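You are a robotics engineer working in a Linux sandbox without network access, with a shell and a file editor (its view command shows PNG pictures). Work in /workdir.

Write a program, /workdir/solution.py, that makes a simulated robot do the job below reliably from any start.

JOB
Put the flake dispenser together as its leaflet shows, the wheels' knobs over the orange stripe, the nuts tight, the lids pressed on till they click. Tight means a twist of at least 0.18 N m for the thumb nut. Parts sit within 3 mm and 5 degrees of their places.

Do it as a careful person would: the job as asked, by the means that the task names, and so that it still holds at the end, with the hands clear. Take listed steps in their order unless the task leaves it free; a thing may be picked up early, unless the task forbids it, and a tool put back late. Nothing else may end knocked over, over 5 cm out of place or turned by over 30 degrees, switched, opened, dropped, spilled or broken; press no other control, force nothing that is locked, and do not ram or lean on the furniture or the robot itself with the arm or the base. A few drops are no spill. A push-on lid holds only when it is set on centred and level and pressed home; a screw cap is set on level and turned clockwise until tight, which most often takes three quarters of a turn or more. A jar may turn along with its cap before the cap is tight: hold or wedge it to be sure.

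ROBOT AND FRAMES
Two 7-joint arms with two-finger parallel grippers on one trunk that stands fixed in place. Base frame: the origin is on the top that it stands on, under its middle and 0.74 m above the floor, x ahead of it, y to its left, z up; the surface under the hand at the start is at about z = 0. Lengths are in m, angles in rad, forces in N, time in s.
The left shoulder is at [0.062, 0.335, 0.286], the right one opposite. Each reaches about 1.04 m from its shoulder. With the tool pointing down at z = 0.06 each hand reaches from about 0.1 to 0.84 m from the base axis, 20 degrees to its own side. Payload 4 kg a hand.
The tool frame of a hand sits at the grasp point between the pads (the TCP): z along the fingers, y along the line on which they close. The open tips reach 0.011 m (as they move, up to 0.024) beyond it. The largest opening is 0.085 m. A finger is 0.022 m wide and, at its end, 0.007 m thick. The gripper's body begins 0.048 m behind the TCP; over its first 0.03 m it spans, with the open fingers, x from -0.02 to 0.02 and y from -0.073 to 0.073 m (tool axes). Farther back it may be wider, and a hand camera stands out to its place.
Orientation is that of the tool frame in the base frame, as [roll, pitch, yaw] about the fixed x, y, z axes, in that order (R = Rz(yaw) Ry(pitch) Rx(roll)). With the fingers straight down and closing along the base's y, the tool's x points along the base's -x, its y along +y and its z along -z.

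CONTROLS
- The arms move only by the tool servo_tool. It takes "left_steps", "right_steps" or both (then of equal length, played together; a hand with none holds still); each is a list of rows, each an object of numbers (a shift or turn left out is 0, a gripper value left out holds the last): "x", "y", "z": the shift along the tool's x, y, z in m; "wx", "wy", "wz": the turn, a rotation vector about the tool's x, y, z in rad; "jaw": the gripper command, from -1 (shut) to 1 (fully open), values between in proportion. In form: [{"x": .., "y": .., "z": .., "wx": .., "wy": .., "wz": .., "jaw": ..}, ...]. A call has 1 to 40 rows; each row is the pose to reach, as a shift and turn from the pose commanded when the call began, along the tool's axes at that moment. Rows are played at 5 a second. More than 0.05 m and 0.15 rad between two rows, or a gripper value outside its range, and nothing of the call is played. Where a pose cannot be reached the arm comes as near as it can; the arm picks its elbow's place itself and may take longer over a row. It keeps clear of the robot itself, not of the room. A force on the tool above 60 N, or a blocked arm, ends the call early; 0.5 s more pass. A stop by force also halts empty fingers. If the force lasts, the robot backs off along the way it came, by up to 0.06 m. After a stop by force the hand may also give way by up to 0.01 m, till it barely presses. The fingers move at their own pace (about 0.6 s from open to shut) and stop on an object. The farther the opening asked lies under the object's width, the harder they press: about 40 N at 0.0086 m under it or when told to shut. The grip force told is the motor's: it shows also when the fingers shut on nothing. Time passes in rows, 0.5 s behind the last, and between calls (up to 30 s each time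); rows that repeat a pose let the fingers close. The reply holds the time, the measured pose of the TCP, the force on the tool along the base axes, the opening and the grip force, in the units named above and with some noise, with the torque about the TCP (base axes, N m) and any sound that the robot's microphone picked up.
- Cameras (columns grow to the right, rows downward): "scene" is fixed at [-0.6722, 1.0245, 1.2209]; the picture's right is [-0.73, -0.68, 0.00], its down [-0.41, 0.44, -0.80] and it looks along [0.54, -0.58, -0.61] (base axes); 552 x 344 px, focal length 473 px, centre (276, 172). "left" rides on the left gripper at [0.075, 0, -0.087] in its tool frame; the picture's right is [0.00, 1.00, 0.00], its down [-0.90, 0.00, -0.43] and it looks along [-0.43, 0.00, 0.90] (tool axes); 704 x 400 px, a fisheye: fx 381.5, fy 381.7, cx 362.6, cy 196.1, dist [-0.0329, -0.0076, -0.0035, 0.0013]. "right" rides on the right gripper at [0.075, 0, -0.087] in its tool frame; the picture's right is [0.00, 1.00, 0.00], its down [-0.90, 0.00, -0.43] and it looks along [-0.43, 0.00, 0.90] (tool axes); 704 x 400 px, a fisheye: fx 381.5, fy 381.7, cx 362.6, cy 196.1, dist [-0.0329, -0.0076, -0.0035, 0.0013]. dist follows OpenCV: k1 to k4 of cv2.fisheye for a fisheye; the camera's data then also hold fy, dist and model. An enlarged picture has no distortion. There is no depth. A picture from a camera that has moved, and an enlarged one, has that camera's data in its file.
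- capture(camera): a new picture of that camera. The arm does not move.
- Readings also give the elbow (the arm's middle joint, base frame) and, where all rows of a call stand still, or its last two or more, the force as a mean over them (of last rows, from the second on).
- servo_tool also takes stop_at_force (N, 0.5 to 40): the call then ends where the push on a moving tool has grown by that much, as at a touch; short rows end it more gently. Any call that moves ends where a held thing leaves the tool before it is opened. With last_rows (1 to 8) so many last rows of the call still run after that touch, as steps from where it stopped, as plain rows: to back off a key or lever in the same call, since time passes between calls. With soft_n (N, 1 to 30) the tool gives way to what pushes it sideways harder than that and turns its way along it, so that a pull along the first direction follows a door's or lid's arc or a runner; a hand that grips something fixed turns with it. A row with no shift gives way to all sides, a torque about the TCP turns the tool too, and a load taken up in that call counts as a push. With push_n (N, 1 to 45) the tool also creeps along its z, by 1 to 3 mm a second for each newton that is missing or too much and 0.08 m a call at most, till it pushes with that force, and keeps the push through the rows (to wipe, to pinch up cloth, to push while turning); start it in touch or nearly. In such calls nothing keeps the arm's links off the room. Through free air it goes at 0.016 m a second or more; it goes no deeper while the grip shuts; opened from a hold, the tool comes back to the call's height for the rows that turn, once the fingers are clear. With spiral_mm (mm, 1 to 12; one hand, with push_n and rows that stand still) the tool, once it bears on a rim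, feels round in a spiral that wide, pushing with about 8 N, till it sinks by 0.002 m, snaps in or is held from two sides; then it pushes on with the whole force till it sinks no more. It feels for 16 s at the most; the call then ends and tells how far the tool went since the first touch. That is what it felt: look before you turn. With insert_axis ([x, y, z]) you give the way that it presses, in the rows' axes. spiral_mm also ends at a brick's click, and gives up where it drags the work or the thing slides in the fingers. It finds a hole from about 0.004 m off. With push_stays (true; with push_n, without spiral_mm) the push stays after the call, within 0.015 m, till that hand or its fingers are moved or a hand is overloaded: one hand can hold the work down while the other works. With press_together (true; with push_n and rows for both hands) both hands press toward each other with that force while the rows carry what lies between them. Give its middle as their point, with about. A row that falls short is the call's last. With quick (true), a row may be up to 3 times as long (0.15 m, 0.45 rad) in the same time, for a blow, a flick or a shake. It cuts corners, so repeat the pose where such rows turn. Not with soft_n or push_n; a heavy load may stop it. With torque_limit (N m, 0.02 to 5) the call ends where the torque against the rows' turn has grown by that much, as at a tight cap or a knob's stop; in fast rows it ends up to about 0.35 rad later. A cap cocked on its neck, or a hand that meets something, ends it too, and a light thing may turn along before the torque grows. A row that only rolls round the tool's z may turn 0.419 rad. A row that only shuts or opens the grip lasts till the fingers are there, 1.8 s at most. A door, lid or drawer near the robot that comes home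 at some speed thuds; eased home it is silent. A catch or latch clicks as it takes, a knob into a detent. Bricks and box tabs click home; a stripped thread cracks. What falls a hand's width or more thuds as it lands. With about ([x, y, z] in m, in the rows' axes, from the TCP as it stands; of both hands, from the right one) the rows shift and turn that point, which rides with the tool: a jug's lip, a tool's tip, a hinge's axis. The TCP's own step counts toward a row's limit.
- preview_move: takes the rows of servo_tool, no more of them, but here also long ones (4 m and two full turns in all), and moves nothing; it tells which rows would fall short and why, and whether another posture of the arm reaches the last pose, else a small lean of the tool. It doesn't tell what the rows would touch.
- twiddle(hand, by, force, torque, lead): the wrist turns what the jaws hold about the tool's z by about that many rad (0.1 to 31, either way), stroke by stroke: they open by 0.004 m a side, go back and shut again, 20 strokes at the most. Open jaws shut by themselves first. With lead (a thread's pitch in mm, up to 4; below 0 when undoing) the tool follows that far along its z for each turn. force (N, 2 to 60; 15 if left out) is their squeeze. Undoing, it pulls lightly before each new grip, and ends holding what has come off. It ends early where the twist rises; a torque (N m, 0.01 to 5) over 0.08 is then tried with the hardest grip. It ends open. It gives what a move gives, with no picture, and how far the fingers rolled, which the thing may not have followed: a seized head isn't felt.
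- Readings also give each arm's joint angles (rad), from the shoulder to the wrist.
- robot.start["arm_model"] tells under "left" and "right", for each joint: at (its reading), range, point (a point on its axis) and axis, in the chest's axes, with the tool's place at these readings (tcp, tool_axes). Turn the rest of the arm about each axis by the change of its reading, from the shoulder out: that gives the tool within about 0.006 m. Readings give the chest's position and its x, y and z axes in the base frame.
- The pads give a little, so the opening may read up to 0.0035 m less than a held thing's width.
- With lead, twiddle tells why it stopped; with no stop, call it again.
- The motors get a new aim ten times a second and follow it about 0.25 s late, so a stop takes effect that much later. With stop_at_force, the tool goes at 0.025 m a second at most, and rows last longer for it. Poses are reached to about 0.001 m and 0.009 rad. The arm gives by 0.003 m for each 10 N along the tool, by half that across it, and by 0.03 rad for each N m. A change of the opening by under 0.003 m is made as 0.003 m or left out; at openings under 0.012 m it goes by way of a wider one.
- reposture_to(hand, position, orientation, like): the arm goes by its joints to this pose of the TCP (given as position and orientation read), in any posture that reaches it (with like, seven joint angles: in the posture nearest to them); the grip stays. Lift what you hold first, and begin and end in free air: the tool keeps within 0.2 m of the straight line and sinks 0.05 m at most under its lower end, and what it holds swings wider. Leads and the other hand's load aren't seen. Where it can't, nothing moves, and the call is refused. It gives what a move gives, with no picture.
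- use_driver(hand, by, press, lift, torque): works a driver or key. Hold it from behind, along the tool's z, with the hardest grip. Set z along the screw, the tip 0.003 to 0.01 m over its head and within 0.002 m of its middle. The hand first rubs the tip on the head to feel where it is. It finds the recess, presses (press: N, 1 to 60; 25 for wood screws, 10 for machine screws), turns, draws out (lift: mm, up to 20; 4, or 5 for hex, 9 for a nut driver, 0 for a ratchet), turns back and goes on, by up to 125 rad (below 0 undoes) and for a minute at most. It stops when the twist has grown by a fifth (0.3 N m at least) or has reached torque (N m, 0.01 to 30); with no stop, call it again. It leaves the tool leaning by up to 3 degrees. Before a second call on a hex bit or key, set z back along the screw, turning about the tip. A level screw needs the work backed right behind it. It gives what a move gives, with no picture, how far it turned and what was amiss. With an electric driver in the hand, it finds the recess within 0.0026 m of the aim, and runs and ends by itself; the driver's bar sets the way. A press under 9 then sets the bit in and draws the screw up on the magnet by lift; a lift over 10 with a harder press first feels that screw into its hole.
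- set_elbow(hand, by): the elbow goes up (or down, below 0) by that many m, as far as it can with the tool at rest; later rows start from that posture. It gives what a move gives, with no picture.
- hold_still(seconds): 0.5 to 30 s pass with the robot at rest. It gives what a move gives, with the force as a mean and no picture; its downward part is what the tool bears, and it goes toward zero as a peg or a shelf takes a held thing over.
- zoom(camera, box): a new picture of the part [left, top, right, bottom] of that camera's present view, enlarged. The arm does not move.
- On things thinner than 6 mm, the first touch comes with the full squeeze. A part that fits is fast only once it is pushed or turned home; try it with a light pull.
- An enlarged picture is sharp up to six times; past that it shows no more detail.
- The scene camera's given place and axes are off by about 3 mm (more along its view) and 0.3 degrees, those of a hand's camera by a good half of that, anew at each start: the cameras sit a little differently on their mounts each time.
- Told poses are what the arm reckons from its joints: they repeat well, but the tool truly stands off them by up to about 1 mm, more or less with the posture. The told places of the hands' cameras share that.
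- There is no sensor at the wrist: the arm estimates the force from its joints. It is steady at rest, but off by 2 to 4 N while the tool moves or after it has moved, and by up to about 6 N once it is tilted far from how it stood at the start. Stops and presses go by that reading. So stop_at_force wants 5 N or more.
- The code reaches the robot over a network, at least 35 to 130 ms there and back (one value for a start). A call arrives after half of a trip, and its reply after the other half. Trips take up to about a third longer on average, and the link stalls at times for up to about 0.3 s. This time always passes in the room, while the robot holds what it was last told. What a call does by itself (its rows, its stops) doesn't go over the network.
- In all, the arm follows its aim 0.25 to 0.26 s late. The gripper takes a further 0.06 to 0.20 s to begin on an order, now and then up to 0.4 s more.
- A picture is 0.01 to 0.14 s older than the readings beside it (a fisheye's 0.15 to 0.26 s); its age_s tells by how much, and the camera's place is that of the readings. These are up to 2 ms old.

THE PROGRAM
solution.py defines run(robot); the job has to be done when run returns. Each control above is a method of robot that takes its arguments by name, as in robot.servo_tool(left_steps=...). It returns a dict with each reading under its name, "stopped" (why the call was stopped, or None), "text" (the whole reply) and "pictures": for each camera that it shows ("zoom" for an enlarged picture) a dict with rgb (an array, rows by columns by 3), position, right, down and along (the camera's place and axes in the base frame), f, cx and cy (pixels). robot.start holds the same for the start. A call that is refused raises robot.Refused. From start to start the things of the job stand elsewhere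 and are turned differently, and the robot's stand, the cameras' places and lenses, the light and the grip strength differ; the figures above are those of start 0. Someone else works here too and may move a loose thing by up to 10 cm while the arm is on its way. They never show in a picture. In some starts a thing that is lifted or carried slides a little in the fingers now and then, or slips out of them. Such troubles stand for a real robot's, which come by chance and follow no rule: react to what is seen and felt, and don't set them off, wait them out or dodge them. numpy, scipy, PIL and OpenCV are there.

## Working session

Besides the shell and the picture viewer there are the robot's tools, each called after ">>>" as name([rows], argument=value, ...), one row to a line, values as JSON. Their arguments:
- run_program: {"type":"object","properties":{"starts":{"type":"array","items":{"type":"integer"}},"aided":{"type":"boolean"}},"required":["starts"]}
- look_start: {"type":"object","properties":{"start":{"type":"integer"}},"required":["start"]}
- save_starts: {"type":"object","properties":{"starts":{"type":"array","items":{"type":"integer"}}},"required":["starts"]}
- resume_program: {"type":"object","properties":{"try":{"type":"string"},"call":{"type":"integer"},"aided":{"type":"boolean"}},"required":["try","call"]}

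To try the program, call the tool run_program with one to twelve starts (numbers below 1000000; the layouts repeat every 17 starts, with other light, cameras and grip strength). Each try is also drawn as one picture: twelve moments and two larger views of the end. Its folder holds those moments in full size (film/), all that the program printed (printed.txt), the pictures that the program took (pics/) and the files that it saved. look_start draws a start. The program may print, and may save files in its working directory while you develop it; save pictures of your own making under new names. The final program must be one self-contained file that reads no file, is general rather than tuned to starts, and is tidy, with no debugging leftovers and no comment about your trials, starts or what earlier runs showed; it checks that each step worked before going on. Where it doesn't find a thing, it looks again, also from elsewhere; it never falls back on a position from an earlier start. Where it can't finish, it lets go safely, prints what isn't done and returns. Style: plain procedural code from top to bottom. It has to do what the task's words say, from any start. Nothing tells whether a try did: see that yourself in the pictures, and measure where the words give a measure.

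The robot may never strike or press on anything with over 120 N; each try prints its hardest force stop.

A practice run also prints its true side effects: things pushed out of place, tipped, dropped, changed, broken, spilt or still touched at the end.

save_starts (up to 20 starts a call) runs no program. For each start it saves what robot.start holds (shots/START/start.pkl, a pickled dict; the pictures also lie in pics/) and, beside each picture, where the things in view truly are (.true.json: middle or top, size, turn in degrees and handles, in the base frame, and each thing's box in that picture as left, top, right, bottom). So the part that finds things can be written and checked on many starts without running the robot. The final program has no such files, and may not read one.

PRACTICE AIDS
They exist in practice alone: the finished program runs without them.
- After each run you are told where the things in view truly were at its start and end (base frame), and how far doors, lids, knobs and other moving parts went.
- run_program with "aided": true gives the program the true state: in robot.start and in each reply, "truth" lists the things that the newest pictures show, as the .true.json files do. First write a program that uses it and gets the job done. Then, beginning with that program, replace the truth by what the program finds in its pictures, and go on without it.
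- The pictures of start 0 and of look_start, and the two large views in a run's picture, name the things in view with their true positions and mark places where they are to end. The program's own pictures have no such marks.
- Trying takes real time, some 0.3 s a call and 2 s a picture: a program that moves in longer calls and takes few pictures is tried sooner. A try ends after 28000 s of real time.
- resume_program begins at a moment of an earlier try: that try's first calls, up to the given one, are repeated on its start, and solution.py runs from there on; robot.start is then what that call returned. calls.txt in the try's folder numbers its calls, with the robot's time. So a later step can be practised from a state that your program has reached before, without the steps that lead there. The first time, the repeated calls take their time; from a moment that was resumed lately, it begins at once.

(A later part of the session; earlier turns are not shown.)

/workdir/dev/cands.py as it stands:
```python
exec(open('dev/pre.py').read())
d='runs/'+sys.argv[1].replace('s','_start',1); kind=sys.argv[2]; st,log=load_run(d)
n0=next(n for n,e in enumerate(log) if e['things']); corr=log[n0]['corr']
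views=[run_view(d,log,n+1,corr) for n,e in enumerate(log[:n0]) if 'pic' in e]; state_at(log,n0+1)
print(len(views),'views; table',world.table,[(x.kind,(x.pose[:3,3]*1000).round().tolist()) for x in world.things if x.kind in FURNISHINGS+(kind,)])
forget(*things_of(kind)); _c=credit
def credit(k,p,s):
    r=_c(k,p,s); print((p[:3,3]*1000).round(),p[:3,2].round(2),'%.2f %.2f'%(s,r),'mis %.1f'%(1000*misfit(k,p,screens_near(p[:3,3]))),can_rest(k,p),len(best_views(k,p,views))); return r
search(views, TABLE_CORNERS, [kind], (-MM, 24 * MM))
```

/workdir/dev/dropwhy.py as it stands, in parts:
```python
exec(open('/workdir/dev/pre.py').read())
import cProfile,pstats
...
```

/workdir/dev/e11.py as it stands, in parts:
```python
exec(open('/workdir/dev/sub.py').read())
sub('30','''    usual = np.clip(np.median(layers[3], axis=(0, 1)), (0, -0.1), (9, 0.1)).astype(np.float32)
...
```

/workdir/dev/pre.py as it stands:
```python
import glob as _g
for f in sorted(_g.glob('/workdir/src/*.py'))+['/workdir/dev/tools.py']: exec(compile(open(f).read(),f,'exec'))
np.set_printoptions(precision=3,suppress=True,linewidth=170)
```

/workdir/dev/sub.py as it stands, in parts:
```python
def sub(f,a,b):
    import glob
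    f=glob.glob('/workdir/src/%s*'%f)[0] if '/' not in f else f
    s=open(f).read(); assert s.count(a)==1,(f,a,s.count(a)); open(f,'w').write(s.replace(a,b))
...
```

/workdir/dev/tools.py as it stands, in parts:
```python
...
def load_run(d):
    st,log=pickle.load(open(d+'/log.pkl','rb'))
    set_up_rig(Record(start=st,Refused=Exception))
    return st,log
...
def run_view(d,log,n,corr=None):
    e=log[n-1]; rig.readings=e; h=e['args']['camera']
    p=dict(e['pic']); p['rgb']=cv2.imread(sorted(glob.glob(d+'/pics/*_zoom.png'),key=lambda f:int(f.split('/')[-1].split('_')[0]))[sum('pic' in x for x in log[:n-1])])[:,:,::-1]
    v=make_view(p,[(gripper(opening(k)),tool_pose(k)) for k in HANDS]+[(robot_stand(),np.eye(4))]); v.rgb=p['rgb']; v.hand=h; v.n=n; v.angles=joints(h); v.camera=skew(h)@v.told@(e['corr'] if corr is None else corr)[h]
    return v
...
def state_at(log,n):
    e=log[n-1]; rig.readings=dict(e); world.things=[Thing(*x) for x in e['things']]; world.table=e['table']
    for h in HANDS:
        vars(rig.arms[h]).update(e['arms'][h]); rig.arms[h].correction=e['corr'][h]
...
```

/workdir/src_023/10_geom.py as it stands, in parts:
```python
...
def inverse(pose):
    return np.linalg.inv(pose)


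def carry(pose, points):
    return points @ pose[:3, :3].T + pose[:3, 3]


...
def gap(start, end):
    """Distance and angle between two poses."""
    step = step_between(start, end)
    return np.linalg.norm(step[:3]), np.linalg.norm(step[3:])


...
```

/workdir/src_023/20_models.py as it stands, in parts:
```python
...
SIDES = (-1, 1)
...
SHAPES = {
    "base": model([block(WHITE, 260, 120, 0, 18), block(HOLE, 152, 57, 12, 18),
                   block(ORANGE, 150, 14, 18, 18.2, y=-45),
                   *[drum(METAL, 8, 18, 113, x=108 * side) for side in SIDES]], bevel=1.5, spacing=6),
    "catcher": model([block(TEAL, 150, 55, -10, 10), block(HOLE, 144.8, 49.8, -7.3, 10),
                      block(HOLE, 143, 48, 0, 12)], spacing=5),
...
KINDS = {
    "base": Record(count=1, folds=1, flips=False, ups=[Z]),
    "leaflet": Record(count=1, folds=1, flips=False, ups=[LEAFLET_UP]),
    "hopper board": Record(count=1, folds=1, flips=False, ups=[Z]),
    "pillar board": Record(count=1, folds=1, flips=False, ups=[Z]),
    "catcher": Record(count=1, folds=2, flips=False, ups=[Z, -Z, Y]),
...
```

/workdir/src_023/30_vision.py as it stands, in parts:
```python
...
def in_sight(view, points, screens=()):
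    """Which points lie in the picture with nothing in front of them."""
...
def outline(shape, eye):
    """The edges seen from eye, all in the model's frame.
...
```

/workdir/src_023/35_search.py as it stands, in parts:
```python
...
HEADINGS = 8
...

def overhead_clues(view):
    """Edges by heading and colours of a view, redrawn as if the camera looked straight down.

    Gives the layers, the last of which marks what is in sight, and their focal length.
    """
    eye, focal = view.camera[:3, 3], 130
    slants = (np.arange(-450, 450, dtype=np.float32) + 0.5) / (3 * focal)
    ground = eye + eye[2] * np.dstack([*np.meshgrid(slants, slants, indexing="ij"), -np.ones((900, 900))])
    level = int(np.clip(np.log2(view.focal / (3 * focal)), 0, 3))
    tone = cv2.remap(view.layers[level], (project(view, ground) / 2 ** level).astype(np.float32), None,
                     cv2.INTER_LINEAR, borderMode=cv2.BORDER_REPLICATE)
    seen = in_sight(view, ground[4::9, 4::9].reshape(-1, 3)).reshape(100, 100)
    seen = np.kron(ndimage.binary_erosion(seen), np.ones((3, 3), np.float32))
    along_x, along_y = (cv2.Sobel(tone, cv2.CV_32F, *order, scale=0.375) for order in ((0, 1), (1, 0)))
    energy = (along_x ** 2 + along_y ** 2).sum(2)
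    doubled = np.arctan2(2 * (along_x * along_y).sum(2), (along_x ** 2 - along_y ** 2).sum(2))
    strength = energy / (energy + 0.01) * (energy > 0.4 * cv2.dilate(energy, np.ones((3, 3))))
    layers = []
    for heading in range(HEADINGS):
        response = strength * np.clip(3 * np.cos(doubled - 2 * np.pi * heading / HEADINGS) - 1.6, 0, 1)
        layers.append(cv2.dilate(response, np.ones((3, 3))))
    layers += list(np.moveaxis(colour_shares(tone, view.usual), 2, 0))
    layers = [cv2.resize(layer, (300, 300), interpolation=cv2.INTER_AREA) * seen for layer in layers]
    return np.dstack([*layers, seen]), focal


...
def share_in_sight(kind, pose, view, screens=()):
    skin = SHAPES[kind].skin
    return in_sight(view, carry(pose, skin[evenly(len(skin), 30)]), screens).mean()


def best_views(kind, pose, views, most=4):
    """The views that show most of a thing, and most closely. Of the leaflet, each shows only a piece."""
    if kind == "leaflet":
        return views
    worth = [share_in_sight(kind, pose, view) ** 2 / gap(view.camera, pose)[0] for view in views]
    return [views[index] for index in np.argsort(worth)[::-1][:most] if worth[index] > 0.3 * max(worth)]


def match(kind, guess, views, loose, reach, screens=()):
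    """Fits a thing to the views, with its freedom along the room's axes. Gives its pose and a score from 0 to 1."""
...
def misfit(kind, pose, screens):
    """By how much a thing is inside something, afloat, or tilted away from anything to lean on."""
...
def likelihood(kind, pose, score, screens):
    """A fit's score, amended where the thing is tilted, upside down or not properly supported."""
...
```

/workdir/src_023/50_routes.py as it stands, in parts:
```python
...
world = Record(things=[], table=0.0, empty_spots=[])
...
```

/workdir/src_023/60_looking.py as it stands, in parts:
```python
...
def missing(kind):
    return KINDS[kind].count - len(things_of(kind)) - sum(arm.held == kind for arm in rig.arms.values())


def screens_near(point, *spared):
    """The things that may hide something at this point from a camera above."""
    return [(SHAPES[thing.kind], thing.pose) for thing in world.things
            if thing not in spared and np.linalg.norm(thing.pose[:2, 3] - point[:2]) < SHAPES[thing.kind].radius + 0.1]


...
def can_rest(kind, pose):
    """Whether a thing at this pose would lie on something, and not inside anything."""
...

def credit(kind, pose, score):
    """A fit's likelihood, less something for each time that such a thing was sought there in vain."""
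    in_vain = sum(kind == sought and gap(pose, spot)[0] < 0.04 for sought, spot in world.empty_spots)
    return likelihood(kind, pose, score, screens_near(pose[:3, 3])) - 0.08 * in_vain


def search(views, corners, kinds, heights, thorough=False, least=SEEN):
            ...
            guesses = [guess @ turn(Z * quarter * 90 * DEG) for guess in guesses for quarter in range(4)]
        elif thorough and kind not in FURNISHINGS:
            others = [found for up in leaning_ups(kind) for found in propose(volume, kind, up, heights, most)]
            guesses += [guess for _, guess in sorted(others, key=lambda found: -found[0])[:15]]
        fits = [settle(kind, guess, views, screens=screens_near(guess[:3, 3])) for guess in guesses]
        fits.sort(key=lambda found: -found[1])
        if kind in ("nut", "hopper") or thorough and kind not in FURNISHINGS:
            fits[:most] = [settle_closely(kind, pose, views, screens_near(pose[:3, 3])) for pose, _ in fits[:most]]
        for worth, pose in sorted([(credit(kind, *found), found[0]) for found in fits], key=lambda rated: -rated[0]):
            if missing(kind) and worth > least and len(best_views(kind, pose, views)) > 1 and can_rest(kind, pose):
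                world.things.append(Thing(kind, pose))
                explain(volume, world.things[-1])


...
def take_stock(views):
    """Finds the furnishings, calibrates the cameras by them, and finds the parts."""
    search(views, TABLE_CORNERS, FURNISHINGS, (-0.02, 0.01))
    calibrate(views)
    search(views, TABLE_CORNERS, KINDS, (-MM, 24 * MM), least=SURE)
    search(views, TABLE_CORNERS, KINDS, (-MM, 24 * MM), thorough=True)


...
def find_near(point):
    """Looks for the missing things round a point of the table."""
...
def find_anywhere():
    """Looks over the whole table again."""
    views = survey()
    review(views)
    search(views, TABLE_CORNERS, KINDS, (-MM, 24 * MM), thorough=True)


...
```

```bash
cd /workdir && cat > dev/near.py <<'E'
# python3 dev/near.py 024s221 first last x y : replays a find_near/find_anywhere search
exec(open('dev/pre.py').read())
d='runs/'+sys.argv[1].replace('s','_start',1); a,b=int(sys.argv[2]),int(sys.argv[3]); st,log=load_run(d)
state_at(log,b)
views=[run_view(d,log,n) for n in range(a,b+1) if 'pic' in log[n-1]]; state_at(log,b)
print(len(views),'views; table',world.table,[k for k in KINDS if missing(k)])
_c=credit; rows=[]
def credit(k,p,s):
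    r=_c(k,p,s); sc=screens_near(p[:3,3]); bv=best_views(k,p,views)
    rows.append((r,'%s %s %s s%.2f c%.2f mis %.1f %s sight %s'%(k,(p[:3,3]*1000).round(),p[2,:3].round(2),s,r,1000*misfit(k,p,sc),can_rest(k,p),[round(share_in_sight(k,p,v,sc),2).item() for v in bv]))); return r
look_round=lambda *a:views; survey=lambda:views
t=time.time()
find_near(np.array([float(sys.argv[4]),float(sys.argv[5]),0])/1000) if len(sys.argv)>4 else find_anywhere()
for r,l in sorted(rows,reverse=True)[:14]: print(l)
print(time.time()-t)
E
python3 dev/near.py 024s221 556 562 410 -95; python3 dev/near.py 024s221 608 664
```

```text
3 views; table -0.009436829660272176 ['hopper']
hopper [336.  21.  55.] [1. 0. 0.] s0.55 c0.50 mis 3.0 True sight [0.03, 0.0, 0.3]
hopper [304.  24.  36.] [-0.  0.  1.] s0.60 c0.50 mis 4.9 True sight [0.03, 0.0, 0.13]
hopper [359.  19.  39.] [ 0.  0. -1.] s0.65 c0.48 mis 6.1 True sight [0.0, 0.0, 0.2]
hopper [297.  15.  42.] [ 1. -0. -0.] s0.48 c0.48 mis 1.2 True sight [0.53, 0.4, 0.07]
hopper [315.   8. 132.] [ 1.    0.01 -0.06] s0.62 c0.43 mis 10.3 False sight [0.63]
hopper [327.  20.  95.] [ 0.49  0.04 -0.87] s0.56 c0.42 mis 3.9 True sight [0.4, 0.17]
hopper [ 452. -243.  158.] [-0.03 -0.01  1.  ] s0.60 c0.41 mis 100.2 False sight [0.7]
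hopper [333.   6. 110.] [ 0. -0.  1.] s0.52 c0.37 mis 7.4 False sight [0.57]
hopper [293.  31.  14.] [ 1. -0.  0.] s0.52 c0.37 mis 8.6 False sight [0.3, 0.2, 0.1]
hopper [307.   4.  64.] [0. 0. 1.] s0.43 c0.36 mis 3.6 True sight [0.47, 0.53, 0.03]
hopper [ 451. -239.   43.] [ 0. -0. -1.] s0.43 c0.36 mis 2.7 True sight [0.9, 0.83, 0.63]
hopper [329.  22.  35.] [-0. -0.  1.] s0.46 c0.36 mis 4.9 True sight [0.03, 0.2, 0.0]
hopper [299.  18.  40.] [-0.  0. -1.] s0.53 c0.35 mis 6.5 True sight [0.2, 0.27, 0.0]
hopper [335.  15.  52.] [ 1. -0. -0.] s0.41 c0.34 mis 4.0 True sight [0.2, 0.47, 0.13]
34.13571333885193
18 views; table -0.009436829660272176 ['hopper']
hopper [316.  22.  44.] [1.   0.06 0.02] s0.83 c0.79 mis 0.9 True sight [0.0, 0.03, 0.07, 0.17]
hopper [320.  22.  47.] [-1. -0.  0.] s0.77 c0.77 mis 1.3 True sight [0.03, 0.0, 0.1, 0.23]
hopper [310.  23.  37.] [-0.  0. -1.] s0.75 c0.61 mis 5.5 True sight [0.0, 0.03, 0.1, 0.13]
hopper [295.  23.  29.] [0. 0. 1.] s0.69 c0.54 mis 8.7 False sight [0.03, 0.07, 0.0, 0.17]
hopper [336.  21.  22.] [-0.  0.  1.] s0.67 c0.52 mis 15.6 False sight [0.0, 0.0, 0.0, 0.1]
hopper [338.  21.  50.] [-0.73  0.02  0.68] s0.70 c0.51 mis 13.5 False sight [0.07, 0.0, 0.17, 0.27]
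hopper [318.  20.  39.] [0. 0. 1.] s0.61 c0.51 mis 4.8 True sight [0.0, 0.1, 0.17, 0.1]
hopper [395.  16.  36.] [ 1.   -0.   -0.03] s0.58 c0.49 mis 2.9 True sight [0.4, 0.33, 0.53, 0.23]
hopper [329.  21.  46.] [ 0. -0. -1.] s0.58 c0.48 mis 3.9 True sight [0.0, 0.07, 0.17, 0.07]
hopper [266.  25.  45.] [0. 0. 1.] s0.53 c0.45 mis 4.2 True sight [0.03, 0.1, 0.2, 0.03]
hopper [355.  21.  61.] [-0. -0. -1.] s0.63 c0.45 mis 16.6 False sight [0.07, 0.1, 0.17, 0.23]
hopper [354.  18.  43.] [0. 0. 1.] s0.58 c0.44 mis 5.9 True sight [0.2, 0.07, 0.17, 0.23]
hopper [265.  18.  39.] [ 1. -0.  0.] s0.42 c0.42 mis 1.2 True sight [0.13, 0.33, 0.33, 0.33]
hopper [ 446. -432.   49.] [-0. -0.  1.] s0.43 c0.40 mis 2.5 True sight [1.0, 1.0, 1.0, 0.6]
54.90722370147705
```

```bash
cd /workdir && cat dev/drops.py; echo ------; cat dev/detect.py; echo -----; cat dev/hook.py; ls runs | tr '\n' ' '; df -h . | tail -1; for d in runs/*/; do if [ -f $d/log.pkl ]; then n=$(grep -c 'find_near' $d/printed.txt); [ $n -gt 0 ] && echo -n "$(basename $d):$n "; fi; done
```

```text
exec(open('/workdir/dev/pre.py').read())
rng=np.random.default_rng(int(sys.argv[1]))
def com(kind):
    s=SHAPES[kind]; lo,hi=s.skin.min(0),s.skin.max(0); p=lo+(hi-lo)*rng.random((20000,3)); 
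    return p[clearance(s.solids,p)<0].mean(0)
COM={k:com(k) for k in KINDS if k not in FURNISHINGS}
def drop(kind,xy):
    s=SHAPES[kind]; c=COM[kind]; pts=np.vstack([s.points[evenly(len(s.points),160)],s.skin[evenly(len(s.skin),160)]])-c
    near=[(SHAPES[t.kind].solids,inverse(t.pose)) for t in world.things if np.linalg.norm(t.pose[:2,3]-xy)<SHAPES[t.kind].radius+s.radius+.05]+[(robot_stand().solids,np.eye(4))]
    def sd(P): return np.min([P[:,2]-world.table]+[clearance(so,carry(b,P)) for so,b in near],0)
    R=Rotation.random(random_state=rng).as_matrix() if kind not in('plate','catcher') or rng.random()<.3 else (turn(Z*rng.random()*6.3)@turn(rng.normal(size=3)*.3))[:3,:3]
    p=np.r_[xy,.3]
    if sd(pts@R.T+p).min()<0: return None
    while True:
        d=sd(pts@R.T+p).min()
        if d<.0005: break
        p[2]-=d
    rg2=(pts**2).sum(1).mean()*.5; v=np.zeros(6); dt=.004; still=0
    for it in range(500):
        v[2]-=9.81*dt; v*=.9; r=pts@R.T; P=r+p; d=sd(P); k=np.flatnonzero(d<.002); k=k[evenly(len(k),14)] if len(k) else k
        if len(k):
            k=np.r_[k,d.argmin()]
            g=sd(np.vstack([P[k]+e*2e-4 for e in np.eye(3)])).reshape(3,-1).T-d[k,None]; n=unit(g); lam=np.zeros(len(k)); fr=np.zeros((len(k),3))
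            J=np.array([np.hstack([np.eye(3),np.cross(np.eye(3),ri[None]).T*1]) for ri in r[k]]); W=np.r_[1,1,1,[1/rg2]*3]
            for _ in range(4):
                for i in range(len(k)):
                    Jn=n[i]@J[i]; m=1/(Jn@(W*Jn)+1e-9); new=max(0,lam[i]-(Jn@v+d[k[i]]/dt*(1 if d[k[i]]>0 else .2))*m); v+=W*Jn*(new-lam[i]); lam[i]=new
                    u=J[i]@v; u-=n[i]*(n[i]@u); f=fr[i]-u/(1+r[k[i]]@r[k[i]]/rg2); L=np.linalg.norm(f)
                    if L>.6*new: f*=.6*new/L
                    v+=W*((f-fr[i])@J[i]); fr[i]=f
        p+=v[:3]*dt; R=turn(v[3:]*dt)[:3,:3]@R
        still=still+1 if np.linalg.norm(v[:3])<.004 and np.linalg.norm(v[3:])<.15 else 0
        if still>8: break
    T=np.eye(4); T[:3,:3]=R; T[:3,3]=p-R@c
    if not KINDS[kind].folds: T=T@turn(Z*np.arctan2(T[2,1],T[2,0]))
    if gap(T,levelled(kind,T))[1]<2*DEG: T=levelled(kind,T)
    return T
out=[]
for d in sys.argv[2:]:
    st,log=load_run(d); prev=None
    for n,e in enumerate(log,1):
        held=[(h,e['arms'][h]['held']) for h in HANDS if e['arms'][h]['held']]
        if held and not prev:
            h,kind=held[0]; state_at(log,n); step=undone(leaflet_steps(things_of('base')[0]))[0]
            if step.kind==kind:
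                for rep in range(2):
                    a=rng.random()**1.5; xy=(1-a)*tool_pose(h)[:2,3]+a*place_of(step)[:2,3]+rng.normal(size=2)*.045
                    T=drop(kind,xy)
                    if T is not None: out.append((d,n,kind,T))
        prev=held
    pickle.dump(out,open('/workdir/drops%s.pkl'%sys.argv[1],'wb'))
print(len(out))
------
exec(open('dev/pre.py').read())
np.set_printoptions(precision=1)
for a in sys.argv[1:]:
  d=a if '/' in a else sorted(glob.glob(f'runs/0[1-9]*_start{a}'))[-1]; s=int(d.split('start')[1]); st,log=load_run(d); tr=truth(s); world.things=[]; world.table=0
  views=[run_view(d,log,n+1) for n,e in enumerate(log[:70]) if 'pic' in e][:18]
  _cal=calibrate; C=[]
  def calibrate(v): _cal(v); C.append(np.array([step_between(np.eye(4),rig.arms[h].correction)*[1e3,1e3,1e3,57,57,57] for h in HANDS]))
  t=time.time(); take_stock(views); t=time.time()-t; calibrate=_cal
  out=['%d'%s]; E=[]; SC=[]
  for x in world.things:
        ctr=carry(x.pose,SHAPES[x.kind].middle); dd=min([np.linalg.norm(ctr-y['centre']) for y in tr if y['kind']==x.kind] or [-.001])
        sc=match(x.kind,x.pose,best_views(x.kind,x.pose,views),freedom(1,1),0,screens_near(ctr,x))[1]
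        tl=gap(x.pose,levelled(x.kind,x.pose))[1]/DEG
        if x.kind not in FURNISHINGS: E.append(dd*1000); SC.append(sc)
        lim=.014 if x.kind=='leaflet' else .0025
        if dd>lim or tl>(3 if x.kind=='leaflet' else .5) or sc<.45 and x.kind!='leaflet': out.append('%s%.2f%s%s'%(x.kind[:3],sc,'' if dd<lim else ' BAD%.0f'%(dd*1000),' t%.0f'%tl if tl>.5 else ''))
  dc=(C[-1]-C[0]).reshape(2,2,3)
  print(' '.join(out),[k for k in KINDS if missing(k)],'err %.1f sc %.2f'%(np.median(E),np.mean(SC)),round(t),flush=True)
  pickle.dump(({h:rig.arms[h].correction for h in HANDS},[(x.kind,x.pose) for x in world.things],world.table),open(d+'/found.pkl','wb'))
-----


# ---- dev hook
import pickle as _pk, time as _tm, traceback as _tb, copy as _cp
np.set_printoptions(precision=1,suppress=True,linewidth=190)
_log=[]; _call=call; _run=run; _T={'call':0,'d':0}
def _p(*a): print('%4d %4.0f'%(len(_log),rig.readings['t'])+' '*_T['d'],*a,flush=True)
def call(control,**a):
    t=_tm.time()
    try: r=_call(control,**a)
    except Exception as e:
        _p('!! refused',control,str(e)[:200]); raise
    _T['call']+=_tm.time()-t
    e={k:v for k,v in rig.readings.items() if k not in('pictures','arm_model')}
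    e['control']=control; e['args']=a; e['corr']={h:rig.arms[h].correction for h in HANDS}
    e['things']=[(x.kind,x.pose,x.seat) for x in world.things]; e['table']=world.table
    e['arms']={h:{k:getattr(rig.arms[h],k) for k in ('aim','held','hold','width','zeros')} for h in HANDS}
    if 'zoom' in r.get('pictures',{}): e['pic']={k:v for k,v in r['pictures']['zoom'].items() if k!='rgb'}
    _log.append(e)
    extra=[l for l in r.get('text','REFUSED').split('\n') if not l.startswith(('stops so far','hardest press','t:','left_','right_','chest','head pan','left joints','right joints')) and control!='zoom' and l!='every row is in reach']
    if extra or r['stopped']: _p('  #',control,' | '.join(extra).replace("the force on the tool changed by as much as was asked; the commanded pose now lies on the row's line, as far along as the tool got",'TOUCH')[:400])
    return r
def _d(a,b): s=step_between(a,b); return np.r_[s[:3]/MM,s[3:]/DEG]
def _w(a,b): return np.r_[(b[:3,3]-a[:3,3])/MM,a[:3,:3]@step_between(a,b)[3:]/DEG]
def _tl(T): return round(np.arccos(np.clip(-T[2,2],-1,1))/DEG)
def _s(x):
    if isinstance(x,Thing): return '%s@%s'%(x.kind,(x.pose[:3,3]/MM).round().astype(int))
    if isinstance(x,Record):
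        if hasattr(x,'source'): return 'plan(%s c%.0f t%d/%d w%.0f/%.0f)'%(x.hand,x.cost,_tl(x.source.pose),_tl(x.target.pose),x.width/MM,x.source.jaws/MM)
        if hasattr(x,'seat'): return '%s%+.0f'%(x.kind,x.seat[0,3]/MM)
        return '.'
    if isinstance(x,np.ndarray): return '.' if x.ndim>1 else str((x/MM).round().astype(int))
    if isinstance(x,(list,tuple)): return '['+','.join(map(_s,x))+']'
    if isinstance(x,float): return '%.4f'%x
    return str(x)
_sc=[]; _sc2=[0]
def _trace(name,quiet=None):
    if name not in globals(): return
    f=globals()[name]
    def g(*a,**k):
        before={x:x.pose for x in world.things}; holds={h:rig.arms[h].hold for h in HANDS}; t=_tm.process_time(); n=len(_sc)
        txt=' '.join(map(_s,a)); _T['d']+=1
        try: r=f(*a,**k)
        finally: _T['d']-=1
        more=''
        if name in('track_assembly',): more=_w(before[assembly()[0]],assembly()[0].pose)
        if name=='inspect' and a[0] in before: more=str(_w(before[a[0]],a[0].pose))+' tilt %.0f'%(np.arccos(np.clip(a[0].pose[2,2],-1,1))/DEG)
        if name=='line_up': g_=built(a[1].guide) or assembly()[0]; more=_w(before[g_],g_.pose)
        if name=='measure_hold': more=_d(np.eye(4),rig.arms[a[0]].hold@inverse(holds[a[0]]))
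        if name=='search': more=_s([x for x in world.things if x not in before]); txt=''
        if name=='look_at_seat' and r: more=_w(raised(place_of(a[1]),-(a[2] if len(a)>2 else 0)),r.pose)
        if name=='still_there': more=_w(before[a[0]],a[0].pose)[:3]
        if name=='check_tops': r=[x for x in before if x not in world.things]; more=np.round(_sc[n:],2).tolist()
        if name=='look_at_seat': n=_sc2[0]
        if name=='look_at_assembly': _sc2[:]=[len(_sc)]
        if name in('track_assembly','measure_hold','still_there','look_at_seat'): more=str(more)+' sc %.2f/%.2f'%(_sc[n],max(_sc[n:n+(2 if name=='look_at_seat' else 99)]))
        if name in('lower','sink','dip_in'): more=_w(a[-1],tool_pose(a[0])@rig.arms[a[0]].hold)
        if name=='pick': more='w %.1f'%(opening(a[1].hand)/MM)
        t=_tm.process_time()-t
        if quiet is None or not quiet(r): _p(name,txt,'->',_s(r),more,'cpu%.0f'%t if t>3 else '')
        return r
    globals()[name]=g
_fit=fit
def fit(*a,**k):
    r=_fit(*a,**k); _sc.append(r[1]); return r
for _n in 'inspect still_there pick measure_hold lower sink put_down set_aside make_room line_up look_at_seat tighten press_home reposture fasten dip_in give_up track_assembly find_assembly find_near find_anywhere search'.split(): _trace(_n)
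_trace('travel',lambda r:r); _trace('look_at_assembly',lambda r:r); _trace('check_tops',lambda r:not any(x.kind=='hopper' for x in assembly()+r)); _trace('holding',lambda r:r); _trace('review',lambda r:not r); _trace('route',lambda r:r is not None); _trace('move',lambda r:r!='fell short')
def run(robot):
    t=_tm.time()
    try: _run(robot)
    except Exception: _tb.print_exc(file=__import__('sys').stdout); print('CRASH')
    st={k:v for k,v in robot.start.items()}
    _pk.dump((st,_log),open('log.pkl','wb'))
    print('real %.0f s, in calls %.0f s, cpu %.0f, sim %s'%(_tm.time()-t,_T['call'],_tm.process_time(),rig.readings['t']))
    print('\n'*3000)
002_start1 003_start7 005_start6 006_start3 006_start6 007_start0 007_start11 007_start12 007_start15 007_start27 007_start4 007_start6 007_start8 007_start9 008_start3 009_start3 010_start0 010_start10 010_start11 010_start13 010_start14 010_start15 010_start16 010_start27 010_start5 010_start6 010_start8 010_start9 011_start13 011_start15 011_start3 012_start3 013_start102 013_start103 013_start104 013_start106 013_start107 013_start108 013_start110 013_start111 013_start112 013_start113 013_start114 013_start117 015_start204 015_start211 015_start218 015_start220 016_start204 016_start211 016_start212 016_start216 016_start218 016_start220 017_start205 017_start206 017_start210 017_start213 017_start215 017_start217 017_start219 017_start233 018_start207 018_start208 018_start209 018_start214 018_start221 018_start228 018_start229 018_start235 019_start207 019_start221 019_start229 019_start235 019_start237 019_start240 019_start241 019_start242 020_start237 021_start207 022_start229 023_start229 024_start221 024_start243 024_start244 024_start245 024_start246 024_start247 024_start248 024_start249 /dev/vda        252G  9.3G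   72G  12% /
011_start15:3 013_start102:2 013_start104:9 013_start106:1 013_start107:11 013_start108:9 013_start110:11 013_start113:4 013_start114:4 013_start117:2 015_start218:2 016_start211:1 016_start212:1 016_start216:6 016_start218:1 016_start220:1 017_start205:1 017_start210:1 017_start213:1 017_start219:4 017_start233:1 019_start221:5 019_start229:4 019_start237:2 021_start207:1 024_start221:2 024_start245:2 024_start246:2 
```

```bash
cd /workdir && cat > dev/events.py <<'E'
# lists all searches after the start with where the sought thing was later picked up
import re,glob,pickle,os
ev=[]
for d in sorted(glob.glob('runs/0*')):
    if d<'runs/013' or not os.path.exists(d+'/log.pkl') or d[5:8] in('020','021','022','023'): continue
    L=[l for l in open(d+'/printed.txt') if l.strip()]
    for i,l in enumerate(L):
        m=re.match(r'\s*(\d+)\s+\d+\s+find_(near \[(.*?)\]|anywhere)',l)
        if m:
            s=L[i-1] if 'search' in L[i-1] else ''
            got=re.findall(r'(\w+)@\[(.*?)\]',s)
            picks=[(k,[int(x) for x in p.split()]) for x in L[i:] for k,p in re.findall(r' pick (\w+)@\[(.*?)\] .*-> True',x)]
            ev.append((d,int(m[1]),m[3] and [int(x) for x in m[3].split()],[(k,[int(x) for x in p.split()]) for k,p in got],picks))
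pickle.dump(ev,open('events.pkl','wb'))
import numpy as np
for i,(d,n,p,got,picks) in enumerate(ev):
    print(i,d[5:],n,'near' if p else 'any',[(k,q,'OK' if any(k==kk and np.linalg.norm(np.array(q)-pp)<15 for kk,pp in picks) else '?') for k,q in got])
E
python3 dev/events.py | tr -d "',"
```

```text
0 013_start102 101 near [(pillar [339 -467 24] ?)]
1 013_start102 116 near [(pillar [340 -460 2] ?)]
2 013_start104 547 near [(lid [447 -302 19] OK)]
3 013_start104 613 near [(lid [358 -293 20] ?)]
4 013_start104 639 near [(lid [358 -294 18] ?)]
5 013_start104 664 near [(lid [358 -293 19] ?)]
6 013_start104 690 near [(lid [358 -293 19] ?)]
7 013_start104 707 near []
8 013_start104 757 any [(lid [357 -293 18] ?)]
9 013_start104 777 near []
10 013_start104 835 any [(lid [357 -293 18] ?)]
11 013_start104 861 near []
12 013_start104 914 any [(lid [358 -294 18] ?)]
13 013_start104 940 near []
14 013_start104 998 any []
15 013_start104 1049 any []
16 013_start106 533 near [(lid [380 -11 239] ?)]
17 013_start107 79 near [(catcher [317 242 11] OK)]
18 013_start107 551 near [(lid [433 -371 18] OK)]
19 013_start107 569 near [(lid [432 -371 19] OK)]
20 013_start107 587 near [(lid [432 -372 19] OK)]
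21 013_start107 612 near [(lid [343 -364 19] OK)]
22 013_start107 629 near [(lid [432 -372 19] OK)]
23 013_start107 657 near [(lid [343 -364 19] OK)]
24 013_start107 676 near []
25 013_start107 773 near [(lid [362 42 235] ?)]
26 013_start107 831 any [(lid [433 -372 18] OK)]
27 013_start107 847 near []
28 013_start107 902 any [(lid [433 -372 18] OK)]
29 013_start107 938 near [(lid [386 -45 235] ?)]
30 013_start108 687 near [(lid [390 -291 16] OK)]
31 013_start108 706 near [(lid [391 -291 16] OK)]
32 013_start108 724 near [(lid [390 -291 16] OK)]
33 013_start108 749 near [(lid [391 -291 17] OK)]
34 013_start108 776 near [(lid [391 -291 16] OK)]
35 013_start108 814 near [(lid [365 74 231] ?)]
36 013_start108 843 near [(lid [480 -286 16] OK)]
37 013_start108 860 near [(lid [480 -286 16] OK)]
38 013_start108 879 near [(lid [480 -286 16] OK)]
39 013_start110 78 near [(catcher [299 249 10] OK)]
40 013_start110 105 near [(catcher [299 249 10] OK)]
41 013_start110 410 near [(wheel [212 -278 21] OK)]
42 013_start110 441 near [(wheel [212 -275 18] OK)]
43 013_start110 501 near [(wheel [204 -415 18] ?)]
44 013_start110 526 near []
45 013_start110 578 any [(wheel [208 -418 22] ?)]
46 013_start110 634 near []
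47 013_start110 686 any []
48 013_start110 736 any [(wheel [207 -418 20] ?)]
49 013_start110 763 near []
50 013_start110 826 any [(wheel [207 -418 18] ?)]
51 013_start110 850 near []
52 013_start110 901 any []
53 013_start110 958 any [(wheel [190 -14 59] ?)]
54 013_start110 975 near []
55 013_start110 1029 any [(wheel [230 -12 59] ?)]
56 013_start110 1045 near []
57 013_start113 259 near [(nut [108 139 99] OK)]
58 013_start113 292 near []
59 013_start113 318 near [(nut [312 418 11] OK)]
60 013_start113 391 near [(nut [225 545 2] OK)]
61 013_start114 548 near [(lid [384 -260 22] OK)]
62 013_start114 669 near [(lid [295 -271 23] OK)]
63 013_start114 693 near [(lid [295 -271 23] OK)]
64 013_start114 716 near [(lid [295 -271 23] OK)]
65 013_start117 119 near [(catcher [266 -539 2] OK)]
66 013_start117 229 near [(pillar [321 -159 2] OK)]
67 015_start218 86 near [(catcher [336 243 9] OK)]
68 015_start218 161 any [(catcher [336 243 10] OK)]
69 015_start218 197 near [(plate [392 309 18] ?)]
70 016_start211 597 near [(lid [391 -335 20] OK)]
71 016_start212 604 near [(lid [386 -359 21] OK)]
72 016_start216 422 any [(chute [187 -82 20] OK)]
73 016_start216 486 any [(chute [188 -82 19] OK)]
74 016_start216 526 near []
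75 016_start216 580 any [(chute [541 -261 19] OK)]
76 016_start216 590 near []
77 016_start216 645 any [(chute [540 -260 19] OK)]
78 016_start216 655 near []
79 016_start216 709 any [(chute [540 -260 18] OK)]
80 016_start216 937 near [(hopper [373 -13 23] OK)]
81 016_start216 1017 near [(lid [384 -260 17] OK)]
82 016_start216 1196 near []
83 016_start216 1252 any [(lid [540 360 7] ?) (lid [539 -259 7] ?)]
84 016_start216 1307 any [(lid [541 360 7] ?) (lid [539 -259 7] ?)]
85 016_start216 1363 any [(lid [540 360 7] ?) (lid [539 -260 8] ?)]
86 016_start216 1418 any [(lid [541 360 8] ?) (lid [539 -259 7] ?)]
87 016_start218 252 near [(nut [335 231 9] OK)]
88 016_start220 565 near [(lid [438 -328 23] OK)]
89 017_start205 230 near [(nut [331 333 19] OK)]
90 017_start210 133 near [(catcher [180 -114 2] OK)]
91 017_start213 192 near [(nut [355 259 9] OK)]
92 017_start219 83 near [(catcher [382 292 15] ?)]
93 017_start219 106 near [(catcher [382 352 15] OK)]
94 017_start219 129 near [(catcher [381 352 15] OK)]
95 017_start219 556 near [(wheel [412 -85 18] OK)]
96 017_start233 82 near [(catcher [303 331 18] OK)]
97 019_start221 226 near [(plate [456 297 14] OK)]
98 019_start221 584 near [(wheel [149 539 8] OK)]
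99 019_start221 684 near [(wheel [178 537 7] OK)]
100 019_start221 901 near [(wheel [159 -547 7] OK)]
101 019_start221 932 near [(wheel [234 -579 9] OK)]
102 019_start229 86 near [(catcher [319 277 14] OK)]
103 019_start229 219 near [(plate [432 264 23] OK)]
104 019_start229 240 near [(plate [433 264 22] OK)]
105 019_start229 484 near [(wheel [273 -171 14] OK)]
106 019_start237 277 near [(nut [374 276 13] OK)]
107 019_start237 442 near [(wheel [265 -279 25] OK)]
108 024_start221 80 near [(catcher [380 246 7] OK)]
109 024_start221 562 near [(hopper [336 21 56] ?)]
110 024_start221 664 any [(hopper [316 22 44] ?)]
111 024_start221 727 any [(hopper [329 22 45] ?)]
112 024_start221 790 any [(hopper [324 21 44] ?)]
113 024_start221 858 any [(hopper [329 -74 29] OK)]
114 024_start245 194 near [(plate [361 338 19] OK)]
115 024_start245 520 near [(hopper [476 -287 51] OK)]
116 024_start245 679 any [(lid [481 -326 17] OK)]
117 024_start246 229 near [(nut [291 90 4] ?)]
118 024_start246 261 near [(nut [236 77 4] OK)]
```

```bash
cd /workdir && cat dev/sub.py && python3 - <<'E'
exec(open('dev/sub.py').read())
sub('35','''def overhead_clues(view):
    """Edges by heading and colours of a view, redrawn as if the camera looked straight down.
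''','''def known_edges(view):
    """Both ends of each short piece of edge that the known things show in a view."""
    pieces = [np.zeros((0, 2, 3))]
    for thing in world.things:
        shape = SHAPES[thing.kind]
        edges = outline(shape, carry(inverse(thing.pose), view.camera[:3, 3]))
        ends = np.stack([carry(thing.pose, edges.points + side * edges.directions * shape.spacing / 2)
                         for side in SIDES], 1)
        pieces.append(ends[in_sight(view, ends.mean(1), screens_near(thing.pose[:3, 3], thing))])
    return np.vstack(pieces)


def overhead_clues(view):
    """Unexplained edges by heading and colours of a view, redrawn as if the camera looked straight down.
''')
sub('35','''    layers = []
    for heading in range(HEADINGS):''','''    rays = known_edges(view) - eye
    cells = 450 + 3 * focal * rays[..., 1::-1] / np.maximum(-rays[..., 2:], 0.01)
    cv2.polylines(strength, list(cells.astype(np.int32)), False, 0, 3)
    layers = []
    for heading in range(HEADINGS):''')
sub('60','''def credit(kind, pose, score):
    """A fit's likelihood, less something for each time that such a thing was sought there in vain."""
    in_vain = sum(kind == sought and gap(pose, spot)[0] < 0.04 for sought, spot in world.empty_spots)
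    return likelihood(kind, pose, score, screens_near(pose[:3, 3])) - 0.08 * in_vain
''','''def credit(kind, pose, score, views):
    """A fit's likelihood, less where no two views show much of the thing or it has been sought in vain."""
    screens = screens_near(pose[:3, 3])
    shares = [0] + [share_in_sight(kind, pose, view, screens) for view in best_views(kind, pose, views)]
    hidden = 0 if kind == "leaflet" else np.interp(min(sorted(shares)[-2:]), (0, 0.1, 0.45), (1, 0.4, 0))
    in_vain = sum(kind == sought and gap(pose, spot)[0] < 0.04 for sought, spot in world.empty_spots)
    return likelihood(kind, pose, score, screens) - hidden - 0.08 * in_vain
''')
sub('60','''        for worth, pose in sorted([(credit(kind, *found), found[0]) for found in fits], key=lambda rated: -rated[0]):
            if missing(kind) and worth > least and len(best_views(kind, pose, views)) > 1 and can_rest(kind, pose):
''','''        fits = [(pose, credit(kind, pose, score, views)) for pose, score in fits]
        for pose, worth in sorted(fits, key=lambda found: -found[1]):
            if missing(kind) and worth > least and can_rest(kind, pose):
''')
E
sed -i 's/def credit(k,p,s):/def credit(k,p,s,vs):/; s/r=_c(k,p,s);/r=_c(k,p,s,vs);/' dev/near.py dev/cands.py
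python3 dev/near.py 024s221 556 562 410 -95 & python3 dev/near.py 024s221 608 664 > /tmp/o2; wait; cat /tmp/o2
```

```text
def sub(f,a,b):
    import glob
    f=glob.glob('/workdir/src/%s*'%f)[0] if '/' not in f else f
    s=open(f).read(); assert s.count(a)==1,(f,a,s.count(a)); open(f,'w').write(s.replace(a,b))
def redef(f,name,text):
    import glob,re
    f=glob.glob('/workdir/src/%s*'%f)[0]
    s=open(f).read(); m=re.search(r'^def %s\(.*?\n\n\n'%name,s,re.S|re.M); assert m,name
    open(f,'w').write(s[:m.start()]+(text.strip('\n')+'\n\n\n' if text else '')+s[m.end():])
3 views; table -0.009436829660272176 ['hopper']
hopper [329. -74.  29.] [ 0.93  0.36 -0.01] s0.70 c0.63 mis 2.4 True sight [1.0, 1.0, 1.0]
hopper [329. -76.  27.] [ 0.98  0.2  -0.01] s0.49 c0.45 mis 1.2 True sight [1.0, 1.0, 1.0]
hopper [ 399. -241.   57.] [-0.  0.  1.] s0.37 c0.37 mis 0.4 True sight [1.0, 0.97]
hopper [313. -58.  33.] [ 0.95  0.06 -0.31] s0.42 c0.36 mis 2.3 True sight [0.97, 1.0, 0.77]
hopper [440. -31. 135.] [-0. -0. -1.] s0.35 c0.32 mis 0.6 True sight [0.97, 0.97]
hopper [ 451. -250.   42.] [-0.  0. -1.] s0.39 c0.31 mis 3.3 True sight [0.8, 0.7, 0.5]
hopper [396. -12.  22.] [ 0.99  0.08 -0.09] s0.46 c0.27 mis 8.6 False sight [0.2, 0.6, 0.73]
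hopper [ 437. -240.   79.] [-0. -0. -1.] s0.44 c0.26 mis 20.9 False sight [1.0, 0.8]
hopper [353. -67.  46.] [-0.  0.  1.] s0.25 c0.25 mis 0.3 True sight [1.0, 1.0, 1.0]
hopper [435.  -3.  93.] [ 1. -0. -0.] s0.32 c0.25 mis 3.9 True sight [0.87, 0.9]
hopper [437. -30. 103.] [ 1. -0. -0.] s0.32 c0.25 mis 3.8 True sight [0.97, 0.97, 0.57]
hopper [326.  24.  90.] [-0. -0.  1.] s0.72 c0.24 mis 13.7 False sight [0.4, 0.17]
hopper [412. -76.  39.] [-0. -0. -1.] s0.27 c0.24 mis 0.3 True sight [1.0, 1.0, 1.0]
hopper [328. -64.  29.] [ 1.    0.06 -0.03] s0.39 c0.22 mis 5.9 True sight [0.97, 1.0, 0.97]
39.728172063827515
18 views; table -0.009436829660272176 ['hopper']
hopper [329. -74.  28.] [ 0.93  0.37 -0.  ] s0.68 c0.63 mis 2.0 True sight [0.93, 1.0, 1.0, 1.0]
hopper [395.  -4.  40.] [1. 0. 0.] s0.43 c0.39 mis 3.1 True sight [0.63, 0.57, 0.37, 0.47]
hopper [ 453. -442.   56.] [-0. -0. -1.] s0.42 c0.38 mis 1.8 True sight [1.0, 1.0, 1.0]
hopper [397.  32.  36.] [ 1.  0. -0.] s0.43 c0.38 mis 3.2 True sight [0.5, 0.47, 0.57, 0.43]
hopper [328. -73.  31.] [ 0.88  0.48 -0.01] s0.53 c0.34 mis 6.8 True sight [0.93, 1.0, 1.0, 1.0]
hopper [472. 128.  25.] [ 1. -0. -0.] s0.38 c0.34 mis 3.0 True sight [1.0, 0.93, 0.87, 0.6]
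hopper [457. -26.  40.] [ 0.99 -0.08  0.09] s0.39 c0.33 mis 1.9 True sight [0.87, 0.83, 0.93, 0.83]
hopper [ 452. -405.   54.] [-0. -0. -1.] s0.37 c0.32 mis 2.2 True sight [1.0, 1.0, 1.0, 0.97]
hopper [ 446. -405.   51.] [ 0. -0.  1.] s0.33 c0.32 mis 1.7 True sight [0.97, 0.97, 0.97, 0.87]
hopper [ 447. -450.   56.] [0. 0. 1.] s0.33 c0.32 mis 1.8 True sight [1.0, 1.0, 1.0]
hopper [ 426. -431.   25.] [ 1. -0. -0.] s0.34 c0.31 mis 2.2 True sight [0.83, 0.83, 0.83]
hopper [ 409. -431.   25.] [ 1.  0. -0.] s0.33 c0.31 mis 2.2 True sight [0.83, 0.83, 0.8]
hopper [413. -10.  65.] [0. 0. 1.] s0.37 c0.30 mis 3.5 True sight [0.77, 0.7, 0.77, 0.8]
hopper [393. -34.  39.] [ 1. -0. -0.] s0.28 c0.28 mis 0.9 True sight [0.87, 0.73, 0.97, 0.9]
58.89268088340759
```

```bash
cd /workdir && cat > dev/evtest.py <<'E'
# python3 dev/evtest.py i j k ... : replays the searches listed by dev/events.py
exec(open('dev/pre.py').read())
EV=pickle.load(open('events.pkl','rb')); _c=credit; last=None
def credit(k,p,s,vs):
    r=_c(k,p,s,vs); rows.append((r,k,p)); return r
look_round=lambda *a:views; survey=lambda:views
for i in map(int,sys.argv[1:]):
    d,b,pt,got,picks=EV[i]
    if d!=last: st,log=load_run(d); last=d
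    state_at(log,b); ns=[n for n in range(1,b+1) if 'pic' in log[n-1]][-(3 if pt else 18):]
    if pt: ns=[n for n in ns if n>b-8]
    views=[run_view(d,log,n) for n in ns]; state_at(log,b); before=list(world.things); rows=[]; t=time.time()
    find_near(np.array(pt)/1000) if pt else find_anywhere()
    new=[x for x in world.things if x not in before]; out=[]
    for x in new:
        q=(x.pose[:3,3]*1000).round().astype(int); c=[r for r,k,p in rows if p is x.pose][0]
        rival=max([r for r,k,p in rows if k==x.kind and gap(p,x.pose)[0]>.03 and can_rest(k,p)]+[0])
        out.append('%s %s c%.2f/%.2f %s'%(x.kind,q,c,rival,'same' if any(k==x.kind and np.linalg.norm(q-p)<8 for k,p in got) else 'NEW'))
    print(i,d[5:],b,out,'' if len(new)==len(got) and 'NEW' not in str(out) else 'WAS %s'%got,[k for k in KINDS if missing(k)],round(time.time()-t),flush=True)
E
(python3 dev/evtest.py 0 1 2 16 17 25 29 35 39 41 43 44 45 46 53 57 58 59 60 65 66 67 69 72 74 75 80 82 83 > /tmp/ev1 2>&1 &) ; python3 dev/evtest.py 87 89 90 91 92 93 95 96 97 98 99 100 101 103 105 106 107 108 114 115 116 117 118 > /tmp/ev2 2>&1; cat /tmp/ev1 /tmp/ev2 | tr -d "',"
```

```text
0 013_start102 101 [pillar [ 379 -459    5] c0.48/0.42 NEW] WAS [(pillar [339 -467 24])] [] 12
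1 013_start102 116 [pillar [ 380 -470   39] c0.48/0.41 NEW] WAS [(pillar [340 -460 2])] [] 9
2 013_start104 547 [lid [ 447 -302   19] c0.87/0.08 same]  [] 15
16 013_start106 533 [lid [380 -11 239] c0.75/0.14 same]  [] 20
17 013_start107 79 [catcher [317 242  11] c0.75/0.04 same]  [] 25
25 013_start107 773 [lid [362  42 235] c0.71/0.13 same]  [lid] 20
29 013_start107 938 [lid [386 -45 235] c0.74/0.09 same]  [] 20
35 013_start108 814 [lid [364  74 232] c0.80/0.06 same]  [] 19
39 013_start110 78 [catcher [299 249  10] c0.84/0.16 same]  [] 25
41 013_start110 410 [wheel [ 212 -278   21] c0.63/0.08 same]  [] 17
43 013_start110 501 [wheel [ 204 -414   18] c0.58/0.05 same]  [] 18
44 013_start110 526 [wheel [ 204 -414   18] c0.55/0.02 NEW] WAS [] [] 18
45 013_start110 578 [wheel [ 209 -418   22] c0.63/0.02 same]  [] 27
46 013_start110 634 [wheel [ 205 -414   18] c0.66/0.03 NEW] WAS [] [] 16
53 013_start110 958 [wheel [ 207 -418   21] c0.60/0.01 NEW hopper [ 320 -158   44] c0.47/0.32 NEW] WAS [(wheel [190 -14 59])] [] 84
57 013_start113 259 [nut [108 139  99] c0.87/0.11 same]  [] 11
58 013_start113 292 []  [nut] 9
59 013_start113 318 [nut [312 418  11] c0.92/0.29 same]  [nut] 15
60 013_start113 391 [nut [225 545   2] c0.89/0.25 same]  [nut] 14
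65 013_start117 119 [catcher [ 266 -539    2] c0.74/0.31 same]  [] 20
87 016_start218 252 [nut [335 231   9] c0.83/0.34 same]  [] 13
89 017_start205 230 [nut [331 333  19] c0.78/0.49 same]  [] 12
90 017_start210 133 [catcher [ 180 -114    2] c0.75/0.03 same]  [] 22
91 017_start213 192 [nut [355 259   9] c0.88/0.45 same]  [] 16
92 017_start219 83 [catcher [382 292  15] c0.80/0.11 same]  [] 21
93 017_start219 106 [catcher [382 352  15] c0.79/0.04 same]  [] 19
95 017_start219 556 [wheel [412 -85  18] c0.65/0.11 same]  [] 12
96 017_start233 82 [catcher [303 331  17] c0.75/0.05 same]  [] 25
97 019_start221 226 [plate [456 297  14] c0.82/0.39 same]  [] 17
98 019_start221 584 [wheel [149 539   8] c0.62/0.00 same]  [] 11
99 019_start221 684 [wheel [178 537   7] c0.71/0.00 same]  [] 12
100 019_start221 901 [wheel [ 159 -547    7] c0.67/0.07 same]  [] 13
101 019_start221 932 [wheel [ 234 -579    9] c0.67/0.06 same]  [] 13
103 019_start229 219 [plate [432 264  23] c0.87/0.39 same]  [] 16
105 019_start229 484 [wheel [ 273 -171   14] c0.68/0.10 same]  [] 13
106 019_start237 277 [nut [374 276  13] c0.91/0.36 same]  [] 17
107 019_start237 442 [wheel [ 265 -279   25] c0.72/0.03 same]  [] 17
108 024_start221 80 [catcher [380 246   7] c0.84/0.19 same]  [] 22
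114 024_start245 194 [plate [361 338  19] c0.89/0.31 same]  [] 16
115 024_start245 520 [hopper [ 476 -287   51] c0.56/0.47 same]  [lid] 53
116 024_start245 679 [lid [ 481 -326   17] c0.89/0.19 same]  [] 27
117 024_start246 229 [nut [291  90   4] c0.81/0.29 same]  [] 16
118 024_start246 261 [nut [236  77   4] c0.82/0.23 same]  [] 15
```

```bash
cd /workdir && ls shots | tr '\n' ' '; cat > dev/stock.py <<'E'
# python3 dev/stock.py 024s221 ... : replays the first survey and compares with what the run found
exec(open('dev/pre.py').read())
_c=credit
def credit(k,p,s,vs):
    r=_c(k,p,s,vs); rows.append((r,k,p)); return r
for a in sys.argv[1:]:
    d='runs/'+a.replace('s','_start',1); st,log=load_run(d); world.things=[]; world.table=0; rows=[]
    n0=next(n for n,e in enumerate(log) if e['things'])
    views=[run_view(d,log,n+1) for n,e in enumerate(log[:n0]) if 'pic' in e]; t=time.time(); take_stock(views); out=[]
    for x in world.things:
        dd=min([gap(x.pose,p)[0] for k,p,_ in log[n0]['things'] if k==x.kind]+[1]); c=max([r for r,k,p in rows if k==x.kind and gap(p,x.pose)[0]<.02]+[0])
        if dd>(.015 if x.kind=='leaflet' else .002) or c<.5: out.append('%s%s c%.2f d%.0f'%(x.kind,(x.pose[:3,3]*1000).round().astype(int),c,dd*1000))
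    print(a,out,[k for k in KINDS if missing(k)],round(time.time()-t),flush=True)
E
timeout 560 python3 dev/stock.py 024s221 017s205 017s206 019s207 016s204 024s243 2>&1 | tr -d "',"; tail -n +21 /tmp/ev1 | tr -d "',"
```

```text
0 1 10 1000 102 103 104 106 107 108 11 110 112 113 114 117 12 13 14 15 16 17 2 23 27 3 34 4 44 5 500010 6 7 8 9 024s221 [base[306  22  -9] c0.45 d0 leaflet[601  11 125] c0.46 d0] [] 105
017s205 [] [] 81
017s206 [pillar board[354 320  -4] c0.46 d0] [] 98
019s207 [] [] 88
016s204 [] [] 92
66 013_start117 229 [pillar [ 322 -159    4] c0.83/0.55 same]  [] 9
67 015_start218 86 [catcher [336 243   9] c0.77/0.09 same]  [] 27
69 015_start218 197 [plate [392 309  18] c0.91/0.34 same]  [] 23
72 016_start216 422 [chute [187 -82  20] c0.70/0.21 same]  [] 47
74 016_start216 526 []  [] 0
75 016_start216 580 [chute [ 541 -261   19] c0.74/0.27 same]  [] 45
80 016_start216 937 [hopper [373 -13  23] c0.54/0.38 same]  [] 36
82 016_start216 1196 []  [lid] 15
83 016_start216 1252 [lid [540 360   7] c0.80/0.06 same lid [ 539 -259    7] c0.77/0.13 same]  [] 29
```

```bash
cd /workdir && sed -i 's/rows.append((r,k,p)); return r/rows.append((r,k,p)); HID.append((likelihood(k,p,s,screens_near(p[:3,3]))-r,p)); return r/; s/^_c=credit/_c=credit; HID=[]/' dev/stock.py && python3 - <<'E'
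s=open('/workdir/dev/stock.py').read()
s=s.replace("        if dd>(.015","        h=min([h for h,p in HID if gap(p,x.pose)[0]<.02 and gap(p,x.pose)[1]<.1]+[9])\n        if h>0 or dd>(.015").replace("d%.0f'%(","d%.0f h%.2f'%(").replace("c,dd*1000))","c,dd*1000,h))")
open('/workdir/dev/stock.py','w').write(s)
E
(python3 dev/stock.py 024s221 024s243 024s244 024s245 024s246 024s247 017s206 > /tmp/st1 2>&1 &) ; python3 dev/stock.py 024s248 024s249 017s233 017s217 019s235 017s219 019s237 > /tmp/st2 2>&1; cat /tmp/st1 /tmp/st2 | tr -d "',"
```

```text
Still running in the background as job /tmp/bash_jobs.1000/94355ef6ff5e (pid 10222).
```

```bash
sleep 20; cat /tmp/st1 /tmp/st2 | tr -d "',"
```

```text
024s221 [base[306  22  -9] c0.45 d0 h0.00 leaflet[601  11 125] c0.46 d0 h0.00] [] 115
024s243 [] [] 93
024s244 [] [] 93
024s245 [base[336 -23  -7] c0.44 d0 h0.00 leaflet[598  14 129] c0.39 d0 h0.00] [] 103
024s246 [base[281 -21  -4] c0.39 d0 h0.00 pillar board[343 259  -4] c0.45 d0 h0.00 hopper[ 198 -502   47] c0.47 d0 h0.00] [] 104
024s247 [base[296  43  -2] c0.48 d0 h0.00] [] 97
017s206 [pillar board[354 320  -4] c0.46 d0 h0.00] [] 101
024s248 [] [] 99
024s249 [base[235 131  -3] c0.41 d0 h0.00] [] 100
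017s233 [] [] 99
017s217 [pillar board[307 326  -7] c0.46 d0 h0.00] [] 98
019s235 [pillar board[307 299  -4] c0.48 d0 h0.00] [] 99
017s219 [] [] 100
019s237 [] [] 100
```

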